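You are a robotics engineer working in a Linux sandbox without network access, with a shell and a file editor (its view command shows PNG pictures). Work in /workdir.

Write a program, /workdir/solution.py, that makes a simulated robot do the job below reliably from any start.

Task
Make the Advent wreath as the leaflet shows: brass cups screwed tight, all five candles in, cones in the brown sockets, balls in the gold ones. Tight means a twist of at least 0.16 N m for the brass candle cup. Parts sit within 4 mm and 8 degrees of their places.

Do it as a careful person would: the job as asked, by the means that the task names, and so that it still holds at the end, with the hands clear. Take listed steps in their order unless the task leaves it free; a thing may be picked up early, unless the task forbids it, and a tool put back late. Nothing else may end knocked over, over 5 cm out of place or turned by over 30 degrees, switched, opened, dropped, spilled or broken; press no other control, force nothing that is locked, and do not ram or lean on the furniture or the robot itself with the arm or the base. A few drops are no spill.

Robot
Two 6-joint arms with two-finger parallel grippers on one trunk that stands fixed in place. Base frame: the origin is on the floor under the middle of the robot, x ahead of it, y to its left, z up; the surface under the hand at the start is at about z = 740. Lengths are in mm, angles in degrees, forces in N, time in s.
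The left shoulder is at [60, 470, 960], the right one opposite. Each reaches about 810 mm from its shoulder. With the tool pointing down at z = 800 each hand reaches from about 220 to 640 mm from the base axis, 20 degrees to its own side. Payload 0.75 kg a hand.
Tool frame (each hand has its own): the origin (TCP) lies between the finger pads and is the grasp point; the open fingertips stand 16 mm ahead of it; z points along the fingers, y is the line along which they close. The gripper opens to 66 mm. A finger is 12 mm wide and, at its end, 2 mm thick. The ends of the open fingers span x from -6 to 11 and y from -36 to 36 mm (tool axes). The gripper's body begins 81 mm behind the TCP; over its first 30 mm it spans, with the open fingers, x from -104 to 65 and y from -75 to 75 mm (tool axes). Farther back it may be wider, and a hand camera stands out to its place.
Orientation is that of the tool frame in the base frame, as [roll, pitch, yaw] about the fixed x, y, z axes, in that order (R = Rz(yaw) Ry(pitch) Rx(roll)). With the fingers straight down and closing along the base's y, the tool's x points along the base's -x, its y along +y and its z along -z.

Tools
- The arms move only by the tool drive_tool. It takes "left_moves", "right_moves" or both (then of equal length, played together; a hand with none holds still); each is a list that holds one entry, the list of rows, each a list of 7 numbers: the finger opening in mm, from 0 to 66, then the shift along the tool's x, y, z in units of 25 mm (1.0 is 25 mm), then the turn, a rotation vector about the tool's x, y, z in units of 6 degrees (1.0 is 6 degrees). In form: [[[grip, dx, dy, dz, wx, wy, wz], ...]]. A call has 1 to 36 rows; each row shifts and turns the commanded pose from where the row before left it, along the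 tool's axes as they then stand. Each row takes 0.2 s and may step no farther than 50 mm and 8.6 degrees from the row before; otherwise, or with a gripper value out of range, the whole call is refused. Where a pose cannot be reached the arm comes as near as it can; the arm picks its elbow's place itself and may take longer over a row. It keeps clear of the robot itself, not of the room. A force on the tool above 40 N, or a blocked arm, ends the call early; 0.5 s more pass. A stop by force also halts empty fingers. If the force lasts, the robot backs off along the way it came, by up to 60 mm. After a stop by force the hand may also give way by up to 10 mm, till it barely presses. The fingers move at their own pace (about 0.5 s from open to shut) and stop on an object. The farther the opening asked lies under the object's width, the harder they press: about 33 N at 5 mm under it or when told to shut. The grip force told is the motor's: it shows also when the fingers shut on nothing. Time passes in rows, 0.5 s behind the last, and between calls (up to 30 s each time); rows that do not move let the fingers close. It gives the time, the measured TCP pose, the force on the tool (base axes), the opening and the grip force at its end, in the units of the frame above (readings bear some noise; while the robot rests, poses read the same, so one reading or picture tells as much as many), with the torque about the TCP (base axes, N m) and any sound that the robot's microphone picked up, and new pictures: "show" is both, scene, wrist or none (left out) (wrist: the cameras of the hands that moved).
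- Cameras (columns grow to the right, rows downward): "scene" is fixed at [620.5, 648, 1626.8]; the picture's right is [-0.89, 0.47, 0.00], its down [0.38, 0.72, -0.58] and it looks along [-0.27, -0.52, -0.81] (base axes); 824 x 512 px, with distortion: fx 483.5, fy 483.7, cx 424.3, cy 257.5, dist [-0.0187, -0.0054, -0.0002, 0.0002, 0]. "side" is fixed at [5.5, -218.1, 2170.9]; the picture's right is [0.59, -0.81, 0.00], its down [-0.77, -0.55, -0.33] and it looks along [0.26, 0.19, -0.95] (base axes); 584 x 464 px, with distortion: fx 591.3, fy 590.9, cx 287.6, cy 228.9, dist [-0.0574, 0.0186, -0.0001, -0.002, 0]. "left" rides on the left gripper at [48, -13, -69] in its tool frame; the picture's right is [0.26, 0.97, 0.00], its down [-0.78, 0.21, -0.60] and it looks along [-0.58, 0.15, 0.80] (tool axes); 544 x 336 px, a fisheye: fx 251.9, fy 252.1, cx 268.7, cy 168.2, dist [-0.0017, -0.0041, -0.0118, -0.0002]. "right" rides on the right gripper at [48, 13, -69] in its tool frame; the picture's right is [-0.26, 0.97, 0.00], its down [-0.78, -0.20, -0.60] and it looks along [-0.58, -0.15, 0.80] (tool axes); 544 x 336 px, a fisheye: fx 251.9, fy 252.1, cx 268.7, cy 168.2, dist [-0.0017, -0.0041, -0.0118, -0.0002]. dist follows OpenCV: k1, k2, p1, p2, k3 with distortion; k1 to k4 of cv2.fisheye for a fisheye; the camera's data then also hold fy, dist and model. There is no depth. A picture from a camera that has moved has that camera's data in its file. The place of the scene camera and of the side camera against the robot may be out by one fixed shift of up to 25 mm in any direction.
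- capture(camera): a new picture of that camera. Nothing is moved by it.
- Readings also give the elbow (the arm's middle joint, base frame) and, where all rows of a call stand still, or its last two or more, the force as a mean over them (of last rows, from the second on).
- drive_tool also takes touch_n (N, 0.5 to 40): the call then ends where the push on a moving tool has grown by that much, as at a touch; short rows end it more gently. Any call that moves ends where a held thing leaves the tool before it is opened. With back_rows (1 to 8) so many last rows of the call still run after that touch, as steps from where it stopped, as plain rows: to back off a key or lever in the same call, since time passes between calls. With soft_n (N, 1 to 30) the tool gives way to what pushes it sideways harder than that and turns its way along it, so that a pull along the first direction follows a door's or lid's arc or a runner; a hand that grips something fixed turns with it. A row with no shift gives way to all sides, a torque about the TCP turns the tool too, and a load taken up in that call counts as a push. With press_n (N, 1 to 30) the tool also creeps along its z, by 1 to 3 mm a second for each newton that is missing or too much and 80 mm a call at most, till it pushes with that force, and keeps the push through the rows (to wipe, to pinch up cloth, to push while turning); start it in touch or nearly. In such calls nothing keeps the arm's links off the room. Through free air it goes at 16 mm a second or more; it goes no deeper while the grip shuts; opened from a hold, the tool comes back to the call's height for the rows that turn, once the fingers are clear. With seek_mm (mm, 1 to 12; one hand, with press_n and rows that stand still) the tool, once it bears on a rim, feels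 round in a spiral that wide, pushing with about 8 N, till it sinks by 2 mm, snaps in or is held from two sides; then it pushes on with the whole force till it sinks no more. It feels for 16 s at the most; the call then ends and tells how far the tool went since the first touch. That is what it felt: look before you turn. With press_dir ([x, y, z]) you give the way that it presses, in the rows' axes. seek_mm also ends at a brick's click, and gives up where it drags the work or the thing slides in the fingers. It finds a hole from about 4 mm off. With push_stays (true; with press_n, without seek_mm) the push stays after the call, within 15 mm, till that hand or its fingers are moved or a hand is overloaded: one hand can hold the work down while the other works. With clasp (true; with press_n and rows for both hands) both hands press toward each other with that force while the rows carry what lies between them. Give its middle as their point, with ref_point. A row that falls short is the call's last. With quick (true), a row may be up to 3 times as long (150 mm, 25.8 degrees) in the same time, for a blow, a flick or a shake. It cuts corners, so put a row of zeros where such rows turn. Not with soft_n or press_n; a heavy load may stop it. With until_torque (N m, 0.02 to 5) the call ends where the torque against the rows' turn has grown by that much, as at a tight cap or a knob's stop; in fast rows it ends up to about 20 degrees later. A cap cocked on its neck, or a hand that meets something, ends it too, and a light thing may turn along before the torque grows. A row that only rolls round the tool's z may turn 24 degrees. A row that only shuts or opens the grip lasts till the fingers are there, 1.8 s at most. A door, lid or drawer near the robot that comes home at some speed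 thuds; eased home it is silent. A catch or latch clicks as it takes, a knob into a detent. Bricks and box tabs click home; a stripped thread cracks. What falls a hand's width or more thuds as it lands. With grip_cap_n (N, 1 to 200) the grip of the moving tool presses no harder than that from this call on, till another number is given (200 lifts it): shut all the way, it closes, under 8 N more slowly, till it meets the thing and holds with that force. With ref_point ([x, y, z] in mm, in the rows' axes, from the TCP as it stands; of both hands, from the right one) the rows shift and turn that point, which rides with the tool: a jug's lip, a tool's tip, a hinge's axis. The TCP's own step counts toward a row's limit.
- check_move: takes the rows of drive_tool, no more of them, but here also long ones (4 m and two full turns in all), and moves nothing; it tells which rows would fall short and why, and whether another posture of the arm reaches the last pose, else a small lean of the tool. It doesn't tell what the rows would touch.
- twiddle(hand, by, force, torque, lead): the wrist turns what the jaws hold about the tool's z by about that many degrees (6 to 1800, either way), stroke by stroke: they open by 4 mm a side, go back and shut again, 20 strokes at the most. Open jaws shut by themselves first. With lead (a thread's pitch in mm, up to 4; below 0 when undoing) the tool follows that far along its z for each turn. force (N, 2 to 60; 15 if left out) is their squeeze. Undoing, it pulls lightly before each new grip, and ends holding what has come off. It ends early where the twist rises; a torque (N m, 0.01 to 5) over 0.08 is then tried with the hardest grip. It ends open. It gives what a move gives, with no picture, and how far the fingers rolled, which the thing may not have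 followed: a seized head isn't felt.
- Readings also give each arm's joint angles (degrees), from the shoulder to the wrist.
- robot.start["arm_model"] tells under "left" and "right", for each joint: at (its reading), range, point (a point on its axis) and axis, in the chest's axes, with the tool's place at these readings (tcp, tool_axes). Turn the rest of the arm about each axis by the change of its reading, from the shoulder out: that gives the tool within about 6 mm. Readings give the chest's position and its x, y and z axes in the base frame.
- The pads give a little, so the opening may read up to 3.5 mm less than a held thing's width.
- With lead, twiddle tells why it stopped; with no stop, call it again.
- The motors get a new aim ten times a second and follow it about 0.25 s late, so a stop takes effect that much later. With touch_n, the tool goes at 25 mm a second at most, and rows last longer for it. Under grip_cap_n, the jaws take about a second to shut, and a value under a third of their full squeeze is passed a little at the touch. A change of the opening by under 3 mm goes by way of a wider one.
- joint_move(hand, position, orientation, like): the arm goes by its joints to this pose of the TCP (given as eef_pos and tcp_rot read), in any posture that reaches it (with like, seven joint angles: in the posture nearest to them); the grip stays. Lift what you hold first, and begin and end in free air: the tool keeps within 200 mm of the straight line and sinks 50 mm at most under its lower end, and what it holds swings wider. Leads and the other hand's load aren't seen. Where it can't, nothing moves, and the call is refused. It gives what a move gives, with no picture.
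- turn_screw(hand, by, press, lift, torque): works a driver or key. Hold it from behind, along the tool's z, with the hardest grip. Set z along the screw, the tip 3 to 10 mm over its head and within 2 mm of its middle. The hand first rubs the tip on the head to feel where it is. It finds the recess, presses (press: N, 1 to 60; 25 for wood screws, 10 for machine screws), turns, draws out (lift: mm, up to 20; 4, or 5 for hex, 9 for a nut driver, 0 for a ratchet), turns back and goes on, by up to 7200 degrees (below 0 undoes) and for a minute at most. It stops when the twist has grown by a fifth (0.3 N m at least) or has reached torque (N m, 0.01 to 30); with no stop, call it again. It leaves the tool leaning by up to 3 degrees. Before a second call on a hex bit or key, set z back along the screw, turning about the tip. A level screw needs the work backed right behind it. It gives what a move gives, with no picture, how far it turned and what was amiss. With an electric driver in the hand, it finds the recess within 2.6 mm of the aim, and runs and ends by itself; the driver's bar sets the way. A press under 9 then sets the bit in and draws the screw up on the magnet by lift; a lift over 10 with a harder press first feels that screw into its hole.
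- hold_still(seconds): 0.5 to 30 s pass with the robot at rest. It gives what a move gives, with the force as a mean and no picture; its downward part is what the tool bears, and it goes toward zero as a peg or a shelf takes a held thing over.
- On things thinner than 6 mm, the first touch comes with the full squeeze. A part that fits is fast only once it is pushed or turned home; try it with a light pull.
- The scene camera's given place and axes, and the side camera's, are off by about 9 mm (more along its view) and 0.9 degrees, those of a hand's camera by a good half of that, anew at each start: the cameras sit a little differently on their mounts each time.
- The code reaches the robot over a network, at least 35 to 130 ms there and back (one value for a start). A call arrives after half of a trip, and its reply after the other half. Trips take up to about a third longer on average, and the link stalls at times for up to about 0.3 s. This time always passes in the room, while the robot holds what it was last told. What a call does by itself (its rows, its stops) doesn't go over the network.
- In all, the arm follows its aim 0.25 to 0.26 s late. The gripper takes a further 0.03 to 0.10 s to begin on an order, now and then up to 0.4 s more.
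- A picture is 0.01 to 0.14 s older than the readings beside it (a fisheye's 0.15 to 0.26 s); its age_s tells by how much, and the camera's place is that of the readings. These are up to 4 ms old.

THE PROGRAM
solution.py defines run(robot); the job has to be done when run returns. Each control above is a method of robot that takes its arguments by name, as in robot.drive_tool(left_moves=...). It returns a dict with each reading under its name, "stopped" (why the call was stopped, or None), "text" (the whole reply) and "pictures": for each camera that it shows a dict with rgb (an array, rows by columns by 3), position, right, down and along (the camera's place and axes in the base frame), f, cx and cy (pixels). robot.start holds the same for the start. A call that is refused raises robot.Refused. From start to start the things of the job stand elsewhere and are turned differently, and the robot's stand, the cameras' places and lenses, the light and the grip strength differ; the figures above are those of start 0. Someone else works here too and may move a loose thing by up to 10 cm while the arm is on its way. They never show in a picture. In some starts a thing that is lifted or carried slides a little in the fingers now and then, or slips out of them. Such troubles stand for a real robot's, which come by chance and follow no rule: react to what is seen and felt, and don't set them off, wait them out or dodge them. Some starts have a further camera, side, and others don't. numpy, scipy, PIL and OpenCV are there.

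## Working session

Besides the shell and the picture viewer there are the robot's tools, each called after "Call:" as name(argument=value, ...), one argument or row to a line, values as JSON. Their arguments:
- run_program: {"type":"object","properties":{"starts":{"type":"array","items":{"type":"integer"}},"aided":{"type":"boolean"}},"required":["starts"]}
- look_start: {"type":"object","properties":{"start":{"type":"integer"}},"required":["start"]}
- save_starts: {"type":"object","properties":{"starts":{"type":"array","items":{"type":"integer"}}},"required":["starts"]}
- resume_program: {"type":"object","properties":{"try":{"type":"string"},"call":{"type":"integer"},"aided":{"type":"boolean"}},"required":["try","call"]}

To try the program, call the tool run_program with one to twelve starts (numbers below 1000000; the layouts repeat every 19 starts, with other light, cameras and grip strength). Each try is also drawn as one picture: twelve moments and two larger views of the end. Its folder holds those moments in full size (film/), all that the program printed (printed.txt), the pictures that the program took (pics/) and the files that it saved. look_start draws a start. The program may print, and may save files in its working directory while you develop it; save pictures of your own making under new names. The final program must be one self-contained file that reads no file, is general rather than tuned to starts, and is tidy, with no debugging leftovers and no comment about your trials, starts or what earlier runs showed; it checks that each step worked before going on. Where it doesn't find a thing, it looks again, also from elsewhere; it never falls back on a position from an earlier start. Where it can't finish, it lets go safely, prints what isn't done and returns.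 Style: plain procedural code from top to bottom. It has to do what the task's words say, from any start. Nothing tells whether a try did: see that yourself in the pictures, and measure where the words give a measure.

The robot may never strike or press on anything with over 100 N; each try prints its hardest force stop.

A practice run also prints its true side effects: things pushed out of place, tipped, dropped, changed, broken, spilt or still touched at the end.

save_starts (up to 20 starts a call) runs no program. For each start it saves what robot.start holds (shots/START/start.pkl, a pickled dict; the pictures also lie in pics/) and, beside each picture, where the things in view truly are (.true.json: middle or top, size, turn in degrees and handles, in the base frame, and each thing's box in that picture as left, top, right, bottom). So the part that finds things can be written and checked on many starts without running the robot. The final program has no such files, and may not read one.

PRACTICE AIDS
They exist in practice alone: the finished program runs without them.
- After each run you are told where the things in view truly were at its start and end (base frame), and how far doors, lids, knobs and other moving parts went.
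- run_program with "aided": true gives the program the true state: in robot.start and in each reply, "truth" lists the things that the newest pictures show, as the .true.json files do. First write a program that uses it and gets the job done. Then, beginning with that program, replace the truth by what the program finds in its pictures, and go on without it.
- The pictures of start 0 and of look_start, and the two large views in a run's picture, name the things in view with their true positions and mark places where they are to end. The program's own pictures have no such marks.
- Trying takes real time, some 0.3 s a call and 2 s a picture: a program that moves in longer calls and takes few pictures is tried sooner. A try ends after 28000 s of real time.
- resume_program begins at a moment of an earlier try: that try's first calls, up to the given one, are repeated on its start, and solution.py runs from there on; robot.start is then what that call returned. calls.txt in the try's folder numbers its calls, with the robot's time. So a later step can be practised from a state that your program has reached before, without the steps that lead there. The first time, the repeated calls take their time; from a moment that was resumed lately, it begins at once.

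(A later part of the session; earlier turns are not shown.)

Call:
run_program(
  starts=[171,173,174,176,178,180,183,184,186,187,189,202],
  aided=true,
)

```text
start 171: the program ran to its end; ended at 1525 s after 1102 calls; force stops 0; side effects: none; picture: runs/026_start171/film.png
truly, at the start (base frame, mm): fir wreath ring middle [392.0, 12.0, 759.0], turned -179.0 degrees; red candle middle [483.0, -238.0, 821.0], turned -89.0 degrees; pine cone pick middle [226.0, 222.0, 775.0], turned 143.0 degrees; gold ball pick middle [571.0, 417.0, 774.0], turned 174.0 degrees; red candle middle [484.0, -294.0, 821.0], turned -89.0 degrees; pine cone pick middle [267.0, 460.0, 775.0], turned 140.0 degrees; gold ball pick middle [470.0, 220.0, 773.0], turned 137.0 degrees; red candle middle [485.0, -350.0, 821.0], turned -89.0 degrees; pine cone pick middle [430.0, 461.0, 775.0], turned 76.0 degrees; gold ball pick middle [491.0, 511.0, 774.0], turned 16.0 degrees; red candle middle [485.0, -406.0, 821.0], turned -89.0 degrees; pine cone pick middle [351.0, 249.0, 775.0], turned -166.0 degrees; gold ball pick middle [586.0, 323.0, 774.0], turned 10.0 degrees; white pillar candle middle [379.0, -416.0, 790.0], turned 177.0 degrees; brass candle cup middle [407.0, -284.0, 758.0], turned 174.0 degrees; brass candle cup middle [213.0, -312.0, 758.0], turned 160.0 degrees
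truly, at the end (base frame, mm): fir wreath ring middle [392.0, 16.0, 759.0], turned 177.0 degrees; red candle middle [302.0, -66.0, 850.0], turned -60.0 degrees; pine cone pick middle [355.0, -101.0, 795.0], turned -117.0 degrees; gold ball pick middle [514.0, 42.0, 794.0], turned 167.0 degrees; red candle middle [475.0, -75.0, 850.0], turned -97.0 degrees; pine cone pick middle [431.0, 131.0, 795.0], turned 175.0 degrees; gold ball pick middle [275.0, -10.0, 793.0], turned 145.0 degrees; red candle middle [310.0, 106.0, 850.0], turned -69.0 degrees; pine cone pick middle [508.0, -22.0, 795.0], turned 73.0 degrees; gold ball pick middle [369.0, 134.0, 793.0], turned -21.0 degrees; red candle middle [483.0, 97.0, 850.0], turned -44.0 degrees; pine cone pick middle [277.0, 54.0, 795.0], turned -176.0 degrees; gold ball pick middle [420.0, -103.0, 794.0], turned -66.0 degrees; white pillar candle middle [392.0, 16.0, 801.0], turned -93.0 degrees; brass candle cup middle [474.0, -75.0, 780.0], turned 24.0 degrees; brass candle cup middle [310.0, 106.0, 780.0], turned -67.0 degrees
Trouble: a cup is not where it was thought to be

start 173: the program ran to its end; ended at 1558 s after 1164 calls; force stops 0; side effects: none; picture: runs/026_start173/film.png
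truly, at the start (base frame, mm): fir wreath ring middle [426.0, -64.0, 759.0], turned -91.0 degrees; red candle middle [503.0, -277.0, 821.0], turned -85.0 degrees; pine cone pick middle [404.0, 160.0, 775.0], turned -141.0 degrees; gold ball pick middle [427.0, 407.0, 774.0], turned -91.0 degrees; red candle middle [508.0, -333.0, 821.0], turned -85.0 degrees; pine cone pick middle [536.0, 272.0, 775.0], turned -176.0 degrees; gold ball pick middle [571.0, 153.0, 773.0], turned 131.0 degrees; red candle middle [513.0, -389.0, 821.0], turned -85.0 degrees; pine cone pick middle [593.0, 298.0, 775.0], turned 10.0 degrees; gold ball pick middle [304.0, 212.0, 773.0], turned -105.0 degrees; red candle middle [518.0, -445.0, 821.0], turned -85.0 degrees; pine cone pick middle [506.0, 349.0, 775.0], turned 179.0 degrees; gold ball pick middle [491.0, 162.0, 774.0], turned -74.0 degrees; white pillar candle middle [667.0, -452.0, 790.0], turned -30.0 degrees; brass candle cup middle [342.0, -311.0, 758.0], turned -165.0 degrees; brass candle cup middle [356.0, -524.0, 758.0], turned 45.0 degrees
truly, at the end (base frame, mm): fir wreath ring middle [434.0, -61.0, 759.0], turned -74.0 degrees; red candle middle [375.0, -168.0, 850.0], turned -66.0 degrees; pine cone pick middle [555.0, -58.0, 795.0], turned 82.0 degrees; gold ball pick middle [332.0, -124.0, 793.0], turned 150.0 degrees; red candle middle [327.0, -3.0, 850.0], turned -73.0 degrees; pine cone pick middle [431.0, 61.0, 795.0], turned -49.0 degrees; gold ball pick middle [498.0, -165.0, 794.0], turned 87.0 degrees; red candle middle [540.0, -120.0, 850.0], turned -89.0 degrees; pine cone pick middle [439.0, -184.0, 795.0], turned -85.0 degrees; gold ball pick middle [371.0, 42.0, 794.0], turned 175.0 degrees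; red candle middle [492.0, 46.0, 850.0], turned -58.0 degrees; pine cone pick middle [311.0, -64.0, 795.0], turned -169.0 degrees; gold ball pick middle [536.0, 2.0, 794.0], turned -127.0 degrees; white pillar candle middle [433.0, -61.0, 801.0], turned 16.0 degrees; brass candle cup middle [375.0, -168.0, 780.0], turned -124.0 degrees; brass candle cup middle [327.0, -3.0, 780.0], turned 135.0 degrees

start 174: the program ran to its end; ended at 1492 s after 1138 calls; force stops 0; side effects: none; picture: runs/026_start174/film.png
truly, at the start (base frame, mm): fir wreath ring middle [426.0, -67.0, 759.0], turned -91.0 degrees; red candle middle [522.0, -272.0, 821.0], turned -88.0 degrees; pine cone pick middle [656.0, 313.0, 775.0], turned -60.0 degrees; gold ball pick middle [568.0, 160.0, 774.0], turned -44.0 degrees; red candle middle [523.0, -328.0, 821.0], turned -88.0 degrees; pine cone pick middle [464.0, 143.0, 775.0], turned 12.0 degrees; gold ball pick middle [293.0, 160.0, 773.0], turned -133.0 degrees; red candle middle [525.0, -384.0, 821.0], turned -88.0 degrees; pine cone pick middle [296.0, 450.0, 775.0], turned -17.0 degrees; gold ball pick middle [682.0, 238.0, 774.0], turned 5.0 degrees; red candle middle [527.0, -440.0, 821.0], turned -88.0 degrees; pine cone pick middle [578.0, 302.0, 775.0], turned -41.0 degrees; gold ball pick middle [275.0, 385.0, 774.0], turned 180.0 degrees; white pillar candle middle [610.0, -386.0, 790.0], turned 49.0 degrees; brass candle cup middle [347.0, -437.0, 758.0], turned -7.0 degrees; brass candle cup middle [417.0, -362.0, 758.0], turned -137.0 degrees
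truly, at the end (base frame, mm): fir wreath ring middle [435.0, -61.0, 759.0], turned -75.0 degrees; red candle middle [374.0, -167.0, 850.0], turned -68.0 degrees; pine cone pick middle [435.0, -183.0, 795.0], turned -139.0 degrees; gold ball pick middle [330.0, -120.0, 793.0], turned -47.0 degrees; red candle middle [329.0, 0.0, 850.0], turned -75.0 degrees; pine cone pick middle [313.0, -62.0, 795.0], turned 17.0 degrees; gold ball pick middle [496.0, -166.0, 793.0], turned 149.0 degrees; red candle middle [540.0, -122.0, 850.0], turned -108.0 degrees; pine cone pick middle [436.0, 61.0, 795.0], turned 29.0 degrees; gold ball pick middle [541.0, 1.0, 794.0], turned -23.0 degrees; red candle middle [495.0, 44.0, 850.0], turned -60.0 degrees; pine cone pick middle [556.0, -62.0, 795.0], turned -84.0 degrees; gold ball pick middle [373.0, 42.0, 793.0], turned -122.0 degrees; white pillar candle middle [435.0, -61.0, 801.0], turned 103.0 degrees; brass candle cup middle [374.0, -167.0, 780.0], turned 61.0 degrees; brass candle cup middle [329.0, -1.0, 780.0], turned -116.0 degrees

start 176: the program ran to its end; ended at 1719 s after 1245 calls; force stops 0; side effects: none; picture: runs/026_start176/film.png
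truly, at the start (base frame, mm): fir wreath ring middle [409.0, -99.0, 759.0], turned -93.0 degrees; red candle middle [523.0, -326.0, 821.0], turned -90.0 degrees; pine cone pick middle [522.0, 344.0, 775.0], turned -93.0 degrees; gold ball pick middle [453.0, 329.0, 774.0], turned -2.0 degrees; red candle middle [524.0, -382.0, 821.0], turned -90.0 degrees; pine cone pick middle [380.0, 110.0, 775.0], turned -4.0 degrees; gold ball pick middle [317.0, 132.0, 753.0], turned 64.0 degrees; red candle middle [524.0, -438.0, 821.0], turned -90.0 degrees; pine cone pick middle [339.0, 391.0, 775.0], turned 122.0 degrees; gold ball pick middle [602.0, 152.0, 774.0], turned 135.0 degrees; red candle middle [524.0, -494.0, 821.0], turned -90.0 degrees; pine cone pick middle [328.0, 330.0, 775.0], turned 87.0 degrees; gold ball pick middle [612.0, 261.0, 774.0], turned 6.0 degrees; white pillar candle middle [289.0, -610.0, 790.0], turned 62.0 degrees; brass candle cup middle [314.0, -317.0, 758.0], turned 107.0 degrees; brass candle cup middle [398.0, -604.0, 758.0], turned -92.0 degrees
truly, at the end (base frame, mm): fir wreath ring middle [415.0, -90.0, 759.0], turned -76.0 degrees; red candle middle [351.0, -195.0, 850.0], turned -64.0 degrees; pine cone pick middle [537.0, -94.0, 795.0], turned 170.0 degrees; gold ball pick middle [308.0, -149.0, 793.0], turned -110.0 degrees; red candle middle [311.0, -27.0, 850.0], turned -71.0 degrees; pine cone pick middle [413.0, -215.0, 795.0], turned 43.0 degrees; gold ball pick middle [358.0, 16.0, 794.0], turned 176.0 degrees; red candle middle [519.0, -154.0, 850.0], turned -106.0 degrees; pine cone pick middle [420.0, 30.0, 795.0], turned -2.0 degrees; gold ball pick middle [523.0, -32.0, 793.0], turned 87.0 degrees; red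 candle middle [478.0, 14.0, 850.0], turned -99.0 degrees; pine cone pick middle [293.0, -87.0, 795.0], turned -41.0 degrees; gold ball pick middle [474.0, -200.0, 793.0], turned -54.0 degrees; white pillar candle middle [415.0, -90.0, 801.0], turned 139.0 degrees; brass candle cup middle [479.0, 14.0, 780.0], turned -159.0 degrees; brass candle cup middle [311.0, -27.0, 780.0], turned 6.0 degrees
Trouble: a cup is not where it was thought to be

start 178: the program ran to its end; ended at 1452 s after 1138 calls; force stops 0; side effects: none; picture: runs/026_start178/film.png
truly, at the start (base frame, mm): fir wreath ring middle [431.0, -3.0, 759.0], turned -93.0 degrees; red candle middle [577.0, -236.0, 821.0], turned -80.0 degrees; pine cone pick middle [344.0, 218.0, 775.0], turned 85.0 degrees; gold ball pick middle [400.0, 216.0, 774.0], turned 5.0 degrees; red candle middle [586.0, -291.0, 821.0], turned -80.0 degrees; pine cone pick middle [600.0, 302.0, 775.0], turned 155.0 degrees; gold ball pick middle [483.0, 451.0, 773.0], turned -145.0 degrees; red candle middle [595.0, -347.0, 821.0], turned -80.0 degrees; pine cone pick middle [294.0, 485.0, 775.0], turned -134.0 degrees; gold ball pick middle [407.0, 484.0, 774.0], turned 47.0 degrees; red candle middle [605.0, -402.0, 821.0], turned -80.0 degrees; pine cone pick middle [595.0, 229.0, 775.0], turned 84.0 degrees; gold ball pick middle [478.0, 221.0, 774.0], turned 94.0 degrees; white pillar candle middle [486.0, -379.0, 790.0], turned -51.0 degrees; brass candle cup middle [291.0, -236.0, 758.0], turned 42.0 degrees; brass candle cup middle [347.0, -419.0, 758.0], turned 145.0 degrees
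truly, at the end (base frame, mm): fir wreath ring middle [407.0, 4.0, 759.0], turned -97.0 degrees; red candle middle [311.0, -71.0, 850.0], turned -47.0 degrees; pine cone pick middle [453.0, 117.0, 795.0], turned 11.0 degrees; gold ball pick middle [528.0, 21.0, 793.0], turned 59.0 degrees; red candle middle [482.0, -92.0, 850.0], turned -89.0 degrees; pine cone pick middle [522.0, -43.0, 795.0], turned 159.0 degrees; gold ball pick middle [288.0, -14.0, 794.0], turned -143.0 degrees; red candle middle [332.0, 100.0, 850.0], turned -45.0 degrees; pine cone pick middle [294.0, 50.0, 795.0], turned -152.0 degrees; gold ball pick middle [391.0, 125.0, 793.0], turned 50.0 degrees; red candle middle [503.0, 79.0, 850.0], turned -51.0 degrees; pine cone pick middle [363.0, -108.0, 795.0], turned 75.0 degrees; gold ball pick middle [424.0, -115.0, 794.0], turned 141.0 degrees; white pillar candle middle [407.0, 4.0, 801.0], turned -9.0 degrees; brass candle cup middle [311.0, -71.0, 780.0], turned 52.0 degrees; brass candle cup middle [332.0, 100.0, 780.0], turned -5.0 degrees

start 180: the program ran to its end; ended at 1601 s after 1248 calls; force stops 0; side effects: none; picture: runs/026_start180/film.png
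truly, at the start (base frame, mm): fir wreath ring middle [398.0, -10.0, 759.0], turned -91.0 degrees; red candle middle [459.0, -242.0, 821.0], turned -94.0 degrees; pine cone pick middle [494.0, 189.0, 775.0], turned -68.0 degrees; gold ball pick middle [278.0, 249.0, 774.0], turned 14.0 degrees; red candle middle [455.0, -298.0, 821.0], turned -94.0 degrees; pine cone pick middle [257.0, 398.0, 775.0], turned -135.0 degrees; gold ball pick middle [427.0, 213.0, 773.0], turned 60.0 degrees; red candle middle [451.0, -354.0, 821.0], turned -94.0 degrees; pine cone pick middle [338.0, 232.0, 775.0], turned 34.0 degrees; gold ball pick middle [462.0, 416.0, 774.0], turned -97.0 degrees; red candle middle [448.0, -410.0, 821.0], turned -94.0 degrees; pine cone pick middle [599.0, 395.0, 775.0], turned 31.0 degrees; gold ball pick middle [496.0, 303.0, 774.0], turned 116.0 degrees; white pillar candle middle [223.0, -459.0, 790.0], turned 106.0 degrees; brass candle cup middle [367.0, -366.0, 758.0], turned 120.0 degrees; brass candle cup middle [331.0, -510.0, 758.0], turned -84.0 degrees
truly, at the end (base frame, mm): fir wreath ring middle [408.0, -3.0, 759.0], turned -95.0 degrees; red candle middle [315.0, -82.0, 850.0], turned -65.0 degrees; pine cone pick middle [366.0, -116.0, 795.0], turned 171.0 degrees; gold ball pick middle [386.0, 118.0, 793.0], turned -122.0 degrees; red candle middle [487.0, -96.0, 850.0], turned -93.0 degrees; pine cone pick middle [291.0, 39.0, 795.0], turned -74.0 degrees; gold ball pick middle [430.0, -123.0, 793.0], turned -26.0 degrees; red candle middle [329.0, 91.0, 850.0], turned -78.0 degrees; pine cone pick middle [449.0, 112.0, 795.0], turned -117.0 degrees; gold ball pick middle [531.0, 19.0, 793.0], turned -70.0 degrees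; red candle middle [501.0, 76.0, 850.0], turned -53.0 degrees; pine cone pick middle [523.0, -46.0, 795.0], turned -7.0 degrees; gold ball pick middle [289.0, -25.0, 793.0], turned 28.0 degrees; white pillar candle middle [408.0, -3.0, 801.0], turned 17.0 degrees; brass candle cup middle [329.0, 90.0, 780.0], turned -112.0 degrees; brass candle cup middle [501.0, 76.0, 780.0], turned -143.0 degrees
Trouble: a part slipped out of the right hand

start 183: the program ran to its end; ended at 1508 s after 1133 calls; force stops 0; side effects: none; picture: runs/026_start183/film.png
truly, at the start (base frame, mm): fir wreath ring middle [435.0, -64.0, 759.0], turned -88.0 degrees; red candle middle [525.0, -320.0, 821.0], turned -85.0 degrees; pine cone pick middle [590.0, 358.0, 775.0], turned -74.0 degrees; gold ball pick middle [270.0, 138.0, 774.0], turned 172.0 degrees; red candle middle [530.0, -376.0, 821.0], turned -85.0 degrees; pine cone pick middle [381.0, 426.0, 775.0], turned 40.0 degrees; gold ball pick middle [529.0, 144.0, 773.0], turned 170.0 degrees; red candle middle [534.0, -432.0, 821.0], turned -85.0 degrees; pine cone pick middle [649.0, 250.0, 775.0], turned 12.0 degrees; gold ball pick middle [301.0, 421.0, 774.0], turned -14.0 degrees; red candle middle [539.0, -488.0, 821.0], turned -85.0 degrees; pine cone pick middle [653.0, 327.0, 775.0], turned -136.0 degrees; gold ball pick middle [353.0, 161.0, 774.0], turned -138.0 degrees; white pillar candle middle [303.0, -492.0, 790.0], turned 26.0 degrees; brass candle cup middle [428.0, -455.0, 758.0], turned -61.0 degrees; brass candle cup middle [395.0, -282.0, 758.0], turned -84.0 degrees
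truly, at the end (base frame, mm): fir wreath ring middle [443.0, -52.0, 759.0], turned -71.0 degrees; red candle middle [390.0, -162.0, 850.0], turned -60.0 degrees; pine cone pick middle [452.0, -174.0, 795.0], turned -83.0 degrees; gold ball pick middle [513.0, -152.0, 794.0], turned 137.0 degrees; red candle middle [333.0, 2.0, 850.0], turned -83.0 degrees; pine cone pick middle [434.0, 72.0, 795.0], turned 76.0 degrees; gold ball pick middle [374.0, 49.0, 793.0], turned -127.0 degrees; red candle middle [552.0, -105.0, 850.0], turned -84.0 degrees; pine cone pick middle [321.0, -58.0, 795.0], turned -30.0 degrees; gold ball pick middle [344.0, -120.0, 794.0], turned -8.0 degrees; red candle middle [495.0, 58.0, 850.0], turned -68.0 degrees; pine cone pick middle [564.0, -42.0, 795.0], turned -169.0 degrees; gold ball pick middle [544.0, 16.0, 793.0], turned -74.0 degrees; white pillar candle middle [443.0, -51.0, 801.0], turned 77.0 degrees; brass candle cup middle [390.0, -162.0, 780.0], turned 40.0 degrees; brass candle cup middle [333.0, 1.0, 780.0], turned -24.0 degrees

start 184: the program ran to its end; ended at 1552 s after 1131 calls; force stops 0; side effects: none; picture: runs/026_start184/film.png
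truly, at the start (base frame, mm): fir wreath ring middle [386.0, -63.0, 759.0], turned -92.0 degrees; red candle middle [526.0, -273.0, 821.0], turned -81.0 degrees; pine cone pick middle [288.0, 158.0, 775.0], turned -29.0 degrees; gold ball pick middle [386.0, 418.0, 774.0], turned 90.0 degrees; red candle middle [535.0, -329.0, 821.0], turned -81.0 degrees; pine cone pick middle [575.0, 423.0, 775.0], turned -137.0 degrees; gold ball pick middle [571.0, 264.0, 773.0], turned 87.0 degrees; red candle middle [543.0, -384.0, 821.0], turned -81.0 degrees; pine cone pick middle [579.0, 197.0, 775.0], turned -130.0 degrees; gold ball pick middle [467.0, 427.0, 774.0], turned -29.0 degrees; red candle middle [551.0, -439.0, 821.0], turned -81.0 degrees; pine cone pick middle [449.0, 148.0, 775.0], turned -10.0 degrees; gold ball pick middle [348.0, 149.0, 774.0], turned 93.0 degrees; white pillar candle middle [332.0, -401.0, 790.0], turned 76.0 degrees; brass candle cup middle [309.0, -589.0, 758.0], turned -29.0 degrees; brass candle cup middle [412.0, -393.0, 758.0], turned 88.0 degrees
truly, at the end (base frame, mm): fir wreath ring middle [396.0, -54.0, 759.0], turned -83.0 degrees; red candle middle [471.0, 42.0, 850.0], turned 35.0 degrees; pine cone pick middle [376.0, -174.0, 795.0], turned -94.0 degrees; gold ball pick middle [351.0, 59.0, 793.0], turned 119.0 degrees; red candle middle [492.0, -130.0, 850.0], turned 1.0 degrees; pine cone pick middle [274.0, -36.0, 795.0], turned -170.0 degrees; gold ball pick middle [509.0, -9.0, 793.0], turned 108.0 degrees; red candle middle [300.0, 21.0, 850.0], turned 18.0 degrees; pine cone pick middle [516.0, -71.0, 795.0], turned -131.0 degrees; gold ball pick middle [282.0, -99.0, 793.0], turned -32.0 degrees; red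 candle middle [320.0, -150.0, 850.0], turned -34.0 degrees; pine cone pick middle [413.0, 67.0, 795.0], turned 40.0 degrees; gold ball pick middle [442.0, -167.0, 793.0], turned 24.0 degrees; white pillar candle middle [396.0, -53.0, 801.0], turned 113.0 degrees; brass candle cup middle [320.0, -150.0, 780.0], turned 70.0 degrees; brass candle cup middle [300.0, 22.0, 780.0], turned -180.0 degrees
Trouble: a part slipped out of the right hand
Trouble: a cup is not where it was thought to be

start 186: the program ran to its end; ended at 1768 s after 1240 calls; force stops 0; side effects: none; picture: runs/026_start186/film.png
truly, at the start (base frame, mm): fir wreath ring middle [375.0, -46.0, 759.0], turned -93.0 degrees; red candle middle [517.0, -302.0, 821.0], turned -90.0 degrees; pine cone pick middle [255.0, 403.0, 775.0], turned -84.0 degrees; gold ball pick middle [596.0, 193.0, 774.0], turned 98.0 degrees; red candle middle [518.0, -358.0, 821.0], turned -90.0 degrees; pine cone pick middle [529.0, 360.0, 775.0], turned 164.0 degrees; gold ball pick middle [501.0, 435.0, 773.0], turned 97.0 degrees; red candle middle [518.0, -414.0, 821.0], turned -90.0 degrees; pine cone pick middle [284.0, 175.0, 775.0], turned 45.0 degrees; gold ball pick middle [488.0, 164.0, 774.0], turned 31.0 degrees; red candle middle [518.0, -470.0, 821.0], turned -90.0 degrees; pine cone pick middle [378.0, 157.0, 775.0], turned -23.0 degrees; gold ball pick middle [537.0, 274.0, 774.0], turned -122.0 degrees; white pillar candle middle [347.0, -395.0, 790.0], turned -172.0 degrees; brass candle cup middle [397.0, -263.0, 758.0], turned -101.0 degrees; brass candle cup middle [617.0, -392.0, 758.0], turned 15.0 degrees
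truly, at the end (base frame, mm): fir wreath ring middle [378.0, -41.0, 759.0], turned -89.0 degrees; red candle middle [517.0, -302.0, 821.0], turned -90.0 degrees; pine cone pick middle [259.0, -12.0, 795.0], turned -59.0 degrees; gold ball pick middle [413.0, -160.0, 793.0], turned 4.0 degrees; red candle middle [293.0, -129.0, 850.0], turned -78.0 degrees; pine cone pick middle [408.0, 77.0, 795.0], turned 55.0 degrees; gold ball pick middle [262.0, -74.0, 794.0], turned 78.0 degrees; red candle middle [465.0, -126.0, 850.0], turned -102.0 degrees; pine cone pick middle [496.0, -71.0, 795.0], turned 60.0 degrees; gold ball pick middle [495.0, -8.0, 793.0], turned 64.0 degrees; red candle middle [290.0, 44.0, 850.0], turned -68.0 degrees; pine cone pick middle [350.0, -160.0, 795.0], turned 32.0 degrees; gold ball pick middle [344.0, 76.0, 793.0], turned -137.0 degrees; white pillar candle middle [378.0, -41.0, 801.0], turned -134.0 degrees; brass candle cup middle [290.0, 44.0, 780.0], turned -73.0 degrees; brass candle cup middle [293.0, -129.0, 780.0], turned 79.0 degrees
Trouble: a cup is not where it was thought to be
Trouble: no loose cup is within reach
Trouble: no loose cup is within reach
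Trouble: no loose cup is within reach
Trouble: no loose cup is within reach
Trouble: no loose cup is within reach
Trouble: no loose cup is within reach
Not done: brass cups screwed tight (1 missing)
Not done: red candles in the cups (1 missing)

start 187: the program ran to its end; ended at 1427 s after 1080 calls; force stops 0; side effects: none; picture: runs/026_start187/film.png
truly, at the start (base frame, mm): fir wreath ring middle [427.0, -62.0, 759.0], turned -92.0 degrees; red candle middle [525.0, -294.0, 821.0], turned -93.0 degrees; pine cone pick middle [297.0, 155.0, 775.0], turned -175.0 degrees; gold ball pick middle [414.0, 149.0, 774.0], turned 21.0 degrees; red candle middle [522.0, -350.0, 821.0], turned -93.0 degrees; pine cone pick middle [502.0, 153.0, 775.0], turned -51.0 degrees; gold ball pick middle [618.0, 285.0, 773.0], turned 178.0 degrees; red candle middle [518.0, -406.0, 821.0], turned -93.0 degrees; pine cone pick middle [419.0, 422.0, 775.0], turned -113.0 degrees; gold ball pick middle [598.0, 158.0, 774.0], turned -100.0 degrees; red candle middle [515.0, -462.0, 821.0], turned -93.0 degrees; pine cone pick middle [297.0, 433.0, 775.0], turned 92.0 degrees; gold ball pick middle [495.0, 405.0, 774.0], turned 21.0 degrees; white pillar candle middle [430.0, -307.0, 790.0], turned -14.0 degrees; brass candle cup middle [293.0, -437.0, 758.0], turned -146.0 degrees; brass candle cup middle [245.0, -363.0, 758.0], turned 56.0 degrees
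truly, at the end (base frame, mm): fir wreath ring middle [428.0, -64.0, 759.0], turned -75.0 degrees; red candle middle [366.0, -169.0, 850.0], turned -70.0 degrees; pine cone pick middle [430.0, -185.0, 795.0], turned -164.0 degrees; gold ball pick middle [490.0, -169.0, 794.0], turned -49.0 degrees; red candle middle [322.0, -3.0, 850.0], turned -78.0 degrees; pine cone pick middle [428.0, 59.0, 795.0], turned -63.0 degrees; gold ball pick middle [322.0, -125.0, 793.0], turned 99.0 degrees; red candle middle [534.0, -125.0, 850.0], turned -97.0 degrees; pine cone pick middle [550.0, -63.0, 795.0], turned 101.0 degrees; gold ball pick middle [533.0, -5.0, 794.0], turned -145.0 degrees; red candle middle [489.0, 42.0, 850.0], turned -64.0 degrees; pine cone pick middle [306.0, -63.0, 795.0], turned -54.0 degrees; gold ball pick middle [367.0, 42.0, 793.0], turned -70.0 degrees; white pillar candle middle [428.0, -64.0, 801.0], turned 10.0 degrees; brass candle cup middle [367.0, -169.0, 780.0], turned -92.0 degrees; brass candle cup middle [489.0, 42.0, 780.0], turned 13.0 degrees
Trouble: a cup is not where it was thought to be

start 189: the program ran to its end; ended at 1475 s after 1128 calls; force stops 0; side effects: none; picture: runs/026_start189/film.png
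truly, at the start (base frame, mm): fir wreath ring middle [417.0, -66.0, 759.0], turned -92.0 degrees; red candle middle [525.0, -286.0, 821.0], turned -93.0 degrees; pine cone pick middle [292.0, 159.0, 775.0], turned -174.0 degrees; gold ball pick middle [421.0, 166.0, 774.0], turned -22.0 degrees; red candle middle [522.0, -342.0, 821.0], turned -93.0 degrees; pine cone pick middle [547.0, 409.0, 775.0], turned -99.0 degrees; gold ball pick middle [269.0, 418.0, 773.0], turned 81.0 degrees; red candle middle [519.0, -398.0, 821.0], turned -93.0 degrees; pine cone pick middle [486.0, 423.0, 775.0], turned -19.0 degrees; gold ball pick middle [613.0, 357.0, 774.0], turned -59.0 degrees; red candle middle [515.0, -454.0, 821.0], turned -93.0 degrees; pine cone pick middle [648.0, 231.0, 775.0], turned -62.0 degrees; gold ball pick middle [494.0, 173.0, 774.0], turned 93.0 degrees; white pillar candle middle [439.0, -413.0, 790.0], turned 99.0 degrees; brass candle cup middle [399.0, -496.0, 758.0], turned -72.0 degrees; brass candle cup middle [429.0, -273.0, 758.0], turned 81.0 degrees
truly, at the end (base frame, mm): fir wreath ring middle [423.0, -63.0, 759.0], turned -75.0 degrees; red candle middle [361.0, -168.0, 850.0], turned -69.0 degrees; pine cone pick middle [422.0, -186.0, 795.0], turned -148.0 degrees; gold ball pick middle [317.0, -123.0, 793.0], turned -95.0 degrees; red candle middle [318.0, -1.0, 850.0], turned -77.0 degrees; pine cone pick middle [423.0, 60.0, 795.0], turned 175.0 degrees; gold ball pick middle [364.0, 42.0, 794.0], turned -47.0 degrees; red candle middle [528.0, -125.0, 850.0], turned -96.0 degrees; pine cone pick middle [300.0, -63.0, 795.0], turned -139.0 degrees; gold ball pick middle [483.0, -168.0, 793.0], turned -176.0 degrees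; red candle middle [486.0, 42.0, 850.0], turned -63.0 degrees; pine cone pick middle [544.0, -64.0, 795.0], turned -172.0 degrees; gold ball pick middle [531.0, -3.0, 794.0], turned 38.0 degrees; white pillar candle middle [424.0, -62.0, 801.0], turned 140.0 degrees; brass candle cup middle [528.0, -125.0, 780.0], turned -67.0 degrees; brass candle cup middle [318.0, -1.0, 780.0], turned 115.0 degrees

start 202: the program ran to its end; ended at 1482 s after 1160 calls; force stops 0; side effects: none; picture: runs/026_start202/film.png
truly, at the start (base frame, mm): fir wreath ring middle [435.0, -65.0, 759.0], turned -88.0 degrees; red candle middle [525.0, -320.0, 821.0], turned -85.0 degrees; pine cone pick middle [590.0, 358.0, 775.0], turned -74.0 degrees; gold ball pick middle [270.0, 138.0, 774.0], turned 172.0 degrees; red candle middle [530.0, -376.0, 821.0], turned -85.0 degrees; pine cone pick middle [381.0, 426.0, 775.0], turned 40.0 degrees; gold ball pick middle [530.0, 144.0, 773.0], turned 170.0 degrees; red candle middle [534.0, -432.0, 821.0], turned -85.0 degrees; pine cone pick middle [649.0, 250.0, 775.0], turned 12.0 degrees; gold ball pick middle [301.0, 421.0, 774.0], turned -14.0 degrees; red candle middle [539.0, -488.0, 821.0], turned -85.0 degrees; pine cone pick middle [653.0, 327.0, 775.0], turned -136.0 degrees; gold ball pick middle [353.0, 161.0, 774.0], turned -138.0 degrees; white pillar candle middle [302.0, -492.0, 790.0], turned 26.0 degrees; brass candle cup middle [428.0, -455.0, 758.0], turned -61.0 degrees; brass candle cup middle [395.0, -282.0, 758.0], turned -84.0 degrees
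truly, at the end (base frame, mm): fir wreath ring middle [440.0, -54.0, 759.0], turned -72.0 degrees; red candle middle [385.0, -163.0, 850.0], turned -59.0 degrees; pine cone pick middle [448.0, -174.0, 795.0], turned -83.0 degrees; gold ball pick middle [509.0, -156.0, 793.0], turned 136.0 degrees; red candle middle [331.0, 1.0, 850.0], turned -67.0 degrees; pine cone pick middle [432.0, 69.0, 795.0], turned 74.0 degrees; gold ball pick middle [543.0, 13.0, 793.0], turned -168.0 degrees; red candle middle [549.0, -109.0, 850.0], turned -84.0 degrees; pine cone pick middle [319.0, -61.0, 795.0], turned -31.0 degrees; gold ball pick middle [375.0, 47.0, 794.0], turned 10.0 degrees; red candle middle [495.0, 54.0, 850.0], turned -22.0 degrees; pine cone pick middle [562.0, -47.0, 795.0], turned 175.0 degrees; gold ball pick middle [339.0, -121.0, 793.0], turned -97.0 degrees; white pillar candle middle [440.0, -54.0, 801.0], turned 78.0 degrees; brass candle cup middle [385.0, -163.0, 780.0], turned 38.0 degrees; brass candle cup middle [331.0, 1.0, 780.0], turned -29.0 degrees
```

```bash
cd /workdir/dev; ./lg2 026_start186 0 900 'pick |TROUB|part cup|part pillar|set down|locate cup|box|leaflet|tight ' 170 | head -60
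```

```text
c103 leaflet [600. -120. 740.] 9.00 75.81
c103 box rack [490. -385. 740.] 87.00 0.42
c103 box block [400. 275. 740.] 0.00 0.71
c103 part cup [391.42 -265.71 739.57] [0. 0. 1.] 0.85 0.84
c103 part cup [388.6 -573.5 740.21] [0. 0. 1.] 0.89 0.74
c103 part pillar [340.59 -396.04 739.19] [0. 0. 1.] 0.86 0.65
c103 part cup [609.83 -396.83 740.09] [0. 0. 1.] 0.62 0.57
c103 part cup [710.46 -391.16 739.97] [0. 0. 1.] 0.72 0.49
c103 pick right cup [391.42 -265.71 739.57] [0. 0. 1.] None 0
c106 #33 right locate cup [n105 s0.95 p[392.1 -265.4 741.4]] [391.42 -265.71 739.57] [-0. 0. 1.]
c109 #34 right locate cup [n131 s0.85 p[392.5 -265.3 741.2]] [392.07 -265.45 741.42] [-0.01 0. 1. ]
c141 #40 right locate cup [n89 s0.81 p[292.3 43.5 765.4]] [291.77 43.02 762. ] [-0.01 -0.01 1. ]
c145 #41 right locate cup [n132 s0.90 p[292. 43.8 766.3]] [292.32 43.49 765.36] [-0.02 -0.02 1. ]
c173 tight 1068.47
c175 pick right cup [609.83 -396.83 740.09] [0. 0. 1.] None 0
c179 #43 right locate cup [n97 s0.89 p[611.4 -395.4 743.2]] [609.83 -396.83 740.09] [-0. -0. 1.]
c183 #44 right locate cup [n143 s0.94 p[611.2 -395.3 743.4]] [611.4 -395.37 743.24] [-0.01 0. 1. ]
c208 #50 right locate cup [n101 s0.91 p[280.2 -125.8 765.4]] [279.46 -125.47 762. ] [-0.01 0.02 1. ]
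c211 #51 right locate cup [n148 s0.96 p[280. -125.8 766.4]] [280.17 -125.82 765.44] [-0.02 -0.02 1. ]
c238 tight 1060.70
c240 pick right cup [388.6 -573.5 740.21] [0. 0. 1.] None 0
c241 tight way -4.75 10 10
c244 #53 right locate cup [n95 s0.87 p[390.8 -573.2 742.5]] [388.6 -573.5 740.21] [-0. -0. 1.]
c247 #54 right locate cup [n127 s0.84 p[390.5 -573.5 742.6]] [390.76 -573.17 742.46] [-0.01 0. 1. ]
c252 tight way -5.21 10 10
c276 #60 right locate cup [n100 s0.88 p[451.6 -137.5 766.5]] [451.78 -137.43 762. ] [0.01 0. 1. ]
c280 #61 right locate cup [n131 s0.91 p[451.7 -137.8 767.3]] [451.55 -137.54 766.48] [-0.02 -0.01 1. ]
c307 tight 1067.24
c336 pick right cup [710.46 -391.16 739.97] [0. 0. 1.] None 24
c339 #66 right locate cup [n0 s0.00 p[710.5 -391.2 740. ]] [710.46 -391.16 739.97] [0. 0. 1.]
c339 TROUBLE a cup is not where it was thought to be
c387 leaflet [606. -120. 740.] 6.00 64.67
c387 box rack [485. -385. 740.] 87.00 0.40
c387 box block [400. 275. 740.] 0.00 0.66
c387 part pillar [340.46 -395.84 739.54] [0. 0. 1.] 0.78 0.60
c387 part cup [789.61 -421.52 740.2 ] [0. 0. 1.] 0.81 0.54
c387 TROUBLE no loose cup is within reach
c433 leaflet [600. -120. 740.] 6.00 87.91
c433 box rack [495. -385. 740.] 84.00 0.43
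c433 box block [400. 275. 740.] 0.00 0.71
c433 part pillar [341.18 -396.32 738.92] [0. 0. 1.] 0.89 0.63
c433 part cup [796.09 -421.02 739.96] [0. 0. 1.] 0.57 0.34
c433 TROUBLE no loose cup is within reach
c479 leaflet [600. -120. 740.] 6.00 75.76
c479 box rack [495. -380. 740.] 84.00 0.42
c479 box block [400. 275. 740.] 0.00 0.70
c479 part pillar [340.2 -396.26 739.28] [0. 0. 1.] 0.86 0.65
c479 part cup [790.68 -421.02 740.09] [0. 0. 1.] 0.81 0.62
c479 TROUBLE no loose cup is within reach
c525 leaflet [606. -130. 740.] 9.00 66.39
c525 box rack [485. -390. 740.] 87.00 0.41
c525 box block [400. 275. 740.] 0.00 0.67
c525 part pillar [340.04 -396.49 739.35] [0. 0. 1.] 0.78 0.61
c525 part cup [790.79 -422.12 740.23] [0. 0. 1.] 0.91 0.53
c525 TROUBLE no loose cup is within reach
c571 leaflet [600. -120. 740.] 6.00 87.90
c571 box rack [495. -385. 740.] 84.00 0.43
c571 box block [400. 275. 740.] 0.00 0.70
c571 part pillar [341.4 -396.17 739.47] [0. 0. 1.] 0.91 0.63
c571 part cup [796.52 -420.9 739.98] [0. 0. 1.] 0.56 0.33
```

View /workdir/runs/026_start186/film.png

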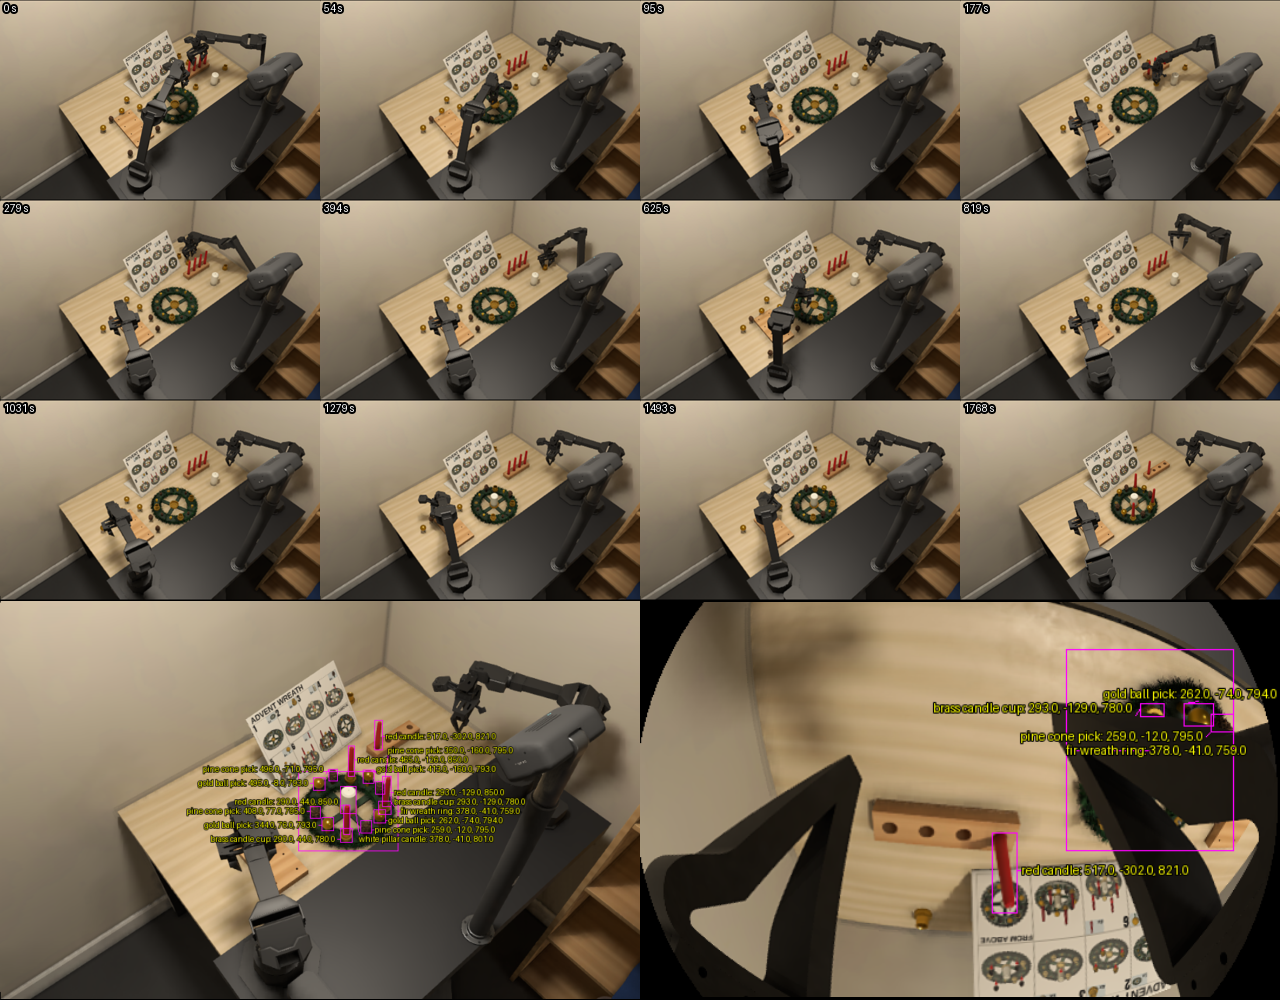

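```bash
cd /workdir/dev && cat > cs4.py <<'E'
import re,glob,sys
import numpy as np
lay={}; moves=[]
for f in sorted(glob.glob('../runs/0*_start*/debug.txt')):
    run=f.split('/')[2]
    if int(run[:3])<14: continue
    s=int(run.split('start')[1]); L=open(f).read().split('\n')
    first=None; cups=[]; pil=[]
    for l in L:
        m=re.search(r'^c(\d+) .* part (cup|pillar) \[(.*?)\]',l)
        if m:
            first=first or m.group(1)
            if m.group(1)==first: (cups if m.group(2)=='cup' else pil).append(np.array(m.group(3).split(),float)[:2])
    if len(cups)==4: lay[s%19]=(cups,pil)
    n=0
    for i,l in enumerate(L):
        if ' pick ' in l and ' cup ' in l: n+=1; last=np.array(re.search(r'\[(.*?)\]',l).group(1).split(),float)[:2]
        if 'TROUBLE a' in l and 'not where' in l:
            new=[]
            for x in L[i:i+90]:
                m=re.search(r' part cup \[(.*?)\]',x)
                if m: new.append(np.array(m.group(1).split(),float)[:2])
                if 'surveyed' in x: break
            new=[p for p in new if min(np.linalg.norm(p-c) for c in cups)>15]
            print(run,'lay',s%19,l.split('TROUBLE')[1][:12],'pick no',n,last.round(),'->',[(p.round(),round(np.linalg.norm(p-last))) for p in new])
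for k in sorted(lay): print(k,sorted([round(np.linalg.norm(c-[60,-470])) for c in lay[k][0]]),'pillar',[round(np.linalg.norm(c-[60,-470])) for c in lay[k][1]])
E
python3 cs4.py | sed 's/array//g'
```

```text
014_start0 lay 0  a cup is no pick no 2 [ 635. -255.] -> [(([ 590., -227.]), 52)]
014_start3 lay 3  a cup is no pick no 2 [ 416. -365.] -> [(([ 379., -279.]), 93)]
014_start5 lay 5  a ball is n pick no 0 [ 256. -334.] -> [(([313., 118.]), 455)]
014_start5 lay 5  a ball is n pick no 0 [ 256. -334.] -> []
015_start3 lay 3  a cup is no pick no 2 [ 347. -438.] -> []
015_start5 lay 5  a ball is n pick no 0 [ 258. -330.] -> []
016_start4 lay 4  a ball is n pick no 4 [ 283. -476.] -> []
016_start4 lay 4  a ball is n pick no 4 [ 283. -476.] -> []
016_start7 lay 7  a cup is no pick no 2 [ 419. -277.] -> [(([ 429., -327.]), 51)]
016_start7 lay 7  a cup is no pick no 6 [518. -92.] -> [(([ 463., -128.]), 66)]
016_start7 lay 7  a cup is no pick no 7 [ 463. -128.] -> [(([ 416., -135.]), 48)]
016_start7 lay 7  a cup is no pick no 8 [ 416. -135.] -> [(([ 367., -121.]), 50)]
017_start10 lay 10  a pillar is pick no 4 [ 310. -449.] -> []
017_start10 lay 10  a pillar is pick no 4 [ 310. -449.] -> []
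017_start10 lay 10  a pillar is pick no 4 [ 310. -449.] -> []
017_start10 lay 10  a pillar is pick no 4 [ 310. -449.] -> []
017_start10 lay 10  a pillar is pick no 4 [ 310. -449.] -> []
017_start10 lay 10  a pillar is pick no 4 [ 310. -449.] -> []
017_start10 lay 10  a pillar is pick no 4 [ 310. -449.] -> []
017_start11 lay 11  a ball is n pick no 4 [ 255. -613.] -> []
017_start11 lay 11  a ball is n pick no 4 [ 255. -613.] -> []
017_start11 lay 11  a ball is n pick no 4 [ 255. -613.] -> []
017_start11 lay 11  a ball is n pick no 4 [ 255. -613.] -> []
017_start11 lay 11  a ball is n pick no 4 [ 255. -613.] -> []
017_start11 lay 11  a ball is n pick no 4 [ 255. -613.] -> []
017_start13 lay 13  a cup is no pick no 4 [ 254. -321.] -> []
017_start8 lay 8  a ball is n pick no 4 [ 331. -469.] -> []
017_start9 lay 9  a pillar is pick no 4 [ 373. -362.] -> []
017_start9 lay 9  a pillar is pick no 4 [ 373. -362.] -> []
017_start9 lay 9  a pillar is pick no 4 [ 373. -362.] -> []
018_start13 lay 13  a cup is no pick no 4 [ 255. -321.] -> []
018_start13 lay 13  a cup is no pick no 5 [ 255. -321.] -> []
018_start7 lay 7  a cup is no pick no 1 [ 381. -487.] -> [(([ 445., -486.]), 64)]
019_start0 lay 0  a cup is no pick no 1 [ 635. -255.] -> [(([ 552., -307.]), 98)]
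019_start29 lay 10  a pillar is pick no 4 [ 246. -245.] -> []
019_start3 lay 3  a cup is no pick no 2 [ 347. -436.] -> [(([ 332., -365.]), 73)]
019_start31 lay 12  a cup is no pick no 2 [ 427. -457.] -> [(([ 369., -521.]), 86)]
019_start9 lay 9  a cup is no pick no 2 [ 638. -413.] -> []
019_start9 lay 9  a cup is no pick no 3 [ 638. -413.] -> []
019_start9 lay 9  a cup is no pick no 4 [ 638. -413.] -> []
019_start9 lay 9  a cup is no pick no 5 [ 638. -413.] -> []
019_start9 lay 9  a cup is no pick no 6 [ 638. -414.] -> []
019_start9 lay 9  a cup is no pick no 7 [ 639. -413.] -> []
023_start134 lay 1  a cone is n pick no 5 [ 280. -558.] -> []
023_start134 lay 1  a cone is n pick no 5 [ 280. -558.] -> []
023_start134 lay 1  a cone is n pick no 5 [ 280. -558.] -> []
023_start134 lay 1  a cone is n pick no 5 [ 280. -558.] -> []
023_start134 lay 1  a cone is n pick no 5 [ 280. -558.] -> []
023_start135 lay 2  a ball is n pick no 5 [ 442. -390.] -> []
023_start137 lay 4  a cup is no pick no 2 [ 620. -320.] -> [(([ 680., -250.]), 92)]
023_start138 lay 5  a candle is pick no 4 [ 313. -317.] -> []
024_start144 lay 11  a cone is n pick no 0 [ 353. -417.] -> []
025_start150 lay 17  a cone is n pick no 0 [ 353. -417.] -> []
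026_start171 lay 0  a cup is no pick no 4 [ 212. -312.] -> [(([ 254., -377.]), 77)]
026_start176 lay 5  a cup is no pick no 1 [312. 118.] -> [(([ 314., -317.]), 435)]
026_start184 lay 13  a cup is no pick no 5 [ 254. -321.] -> [(([ 251., -390.]), 70)]
026_start186 lay 15  a cup is no pick no 4 [ 710. -391.] -> [(([ 790., -422.]), 85)]
026_start187 lay 16  a cup is no pick no 2 [ 606. -284.] -> [(([ 677., -290.]), 72)]
0 [220, 224, 393, 615] pillar [322]
1 [237, 294, 306, 429] pillar [328]
2 [257, 313, 333, 390] pillar [616]
3 [242, 290, 374, 655] pillar [556]
4 [223, 352, 397, 562] pillar [345]
5 [363, 382, 552, 640] pillar [268]
6 [169, 244, 385, 574] pillar [313]
7 [298, 322, 335, 408] pillar [443]
8 [271, 339, 371, 572] pillar [215]
9 [275, 329, 344, 581] pillar [167]
10 [250, 283, 290, 370] pillar [163]
11 [240, 256, 331, 531] pillar [312]
12 [255, 366, 381, 704] pillar [241]
13 [245, 282, 364, 411] pillar [285]
14 [269, 349, 419, 551] pillar [361]
15 [345, 389, 555, 655] pillar [290]
16 [217, 239, 343, 576] pillar [407]
17 [280, 360, 419, 591] pillar [347]
18 [338, 398, 414, 569] pillar [381]
```

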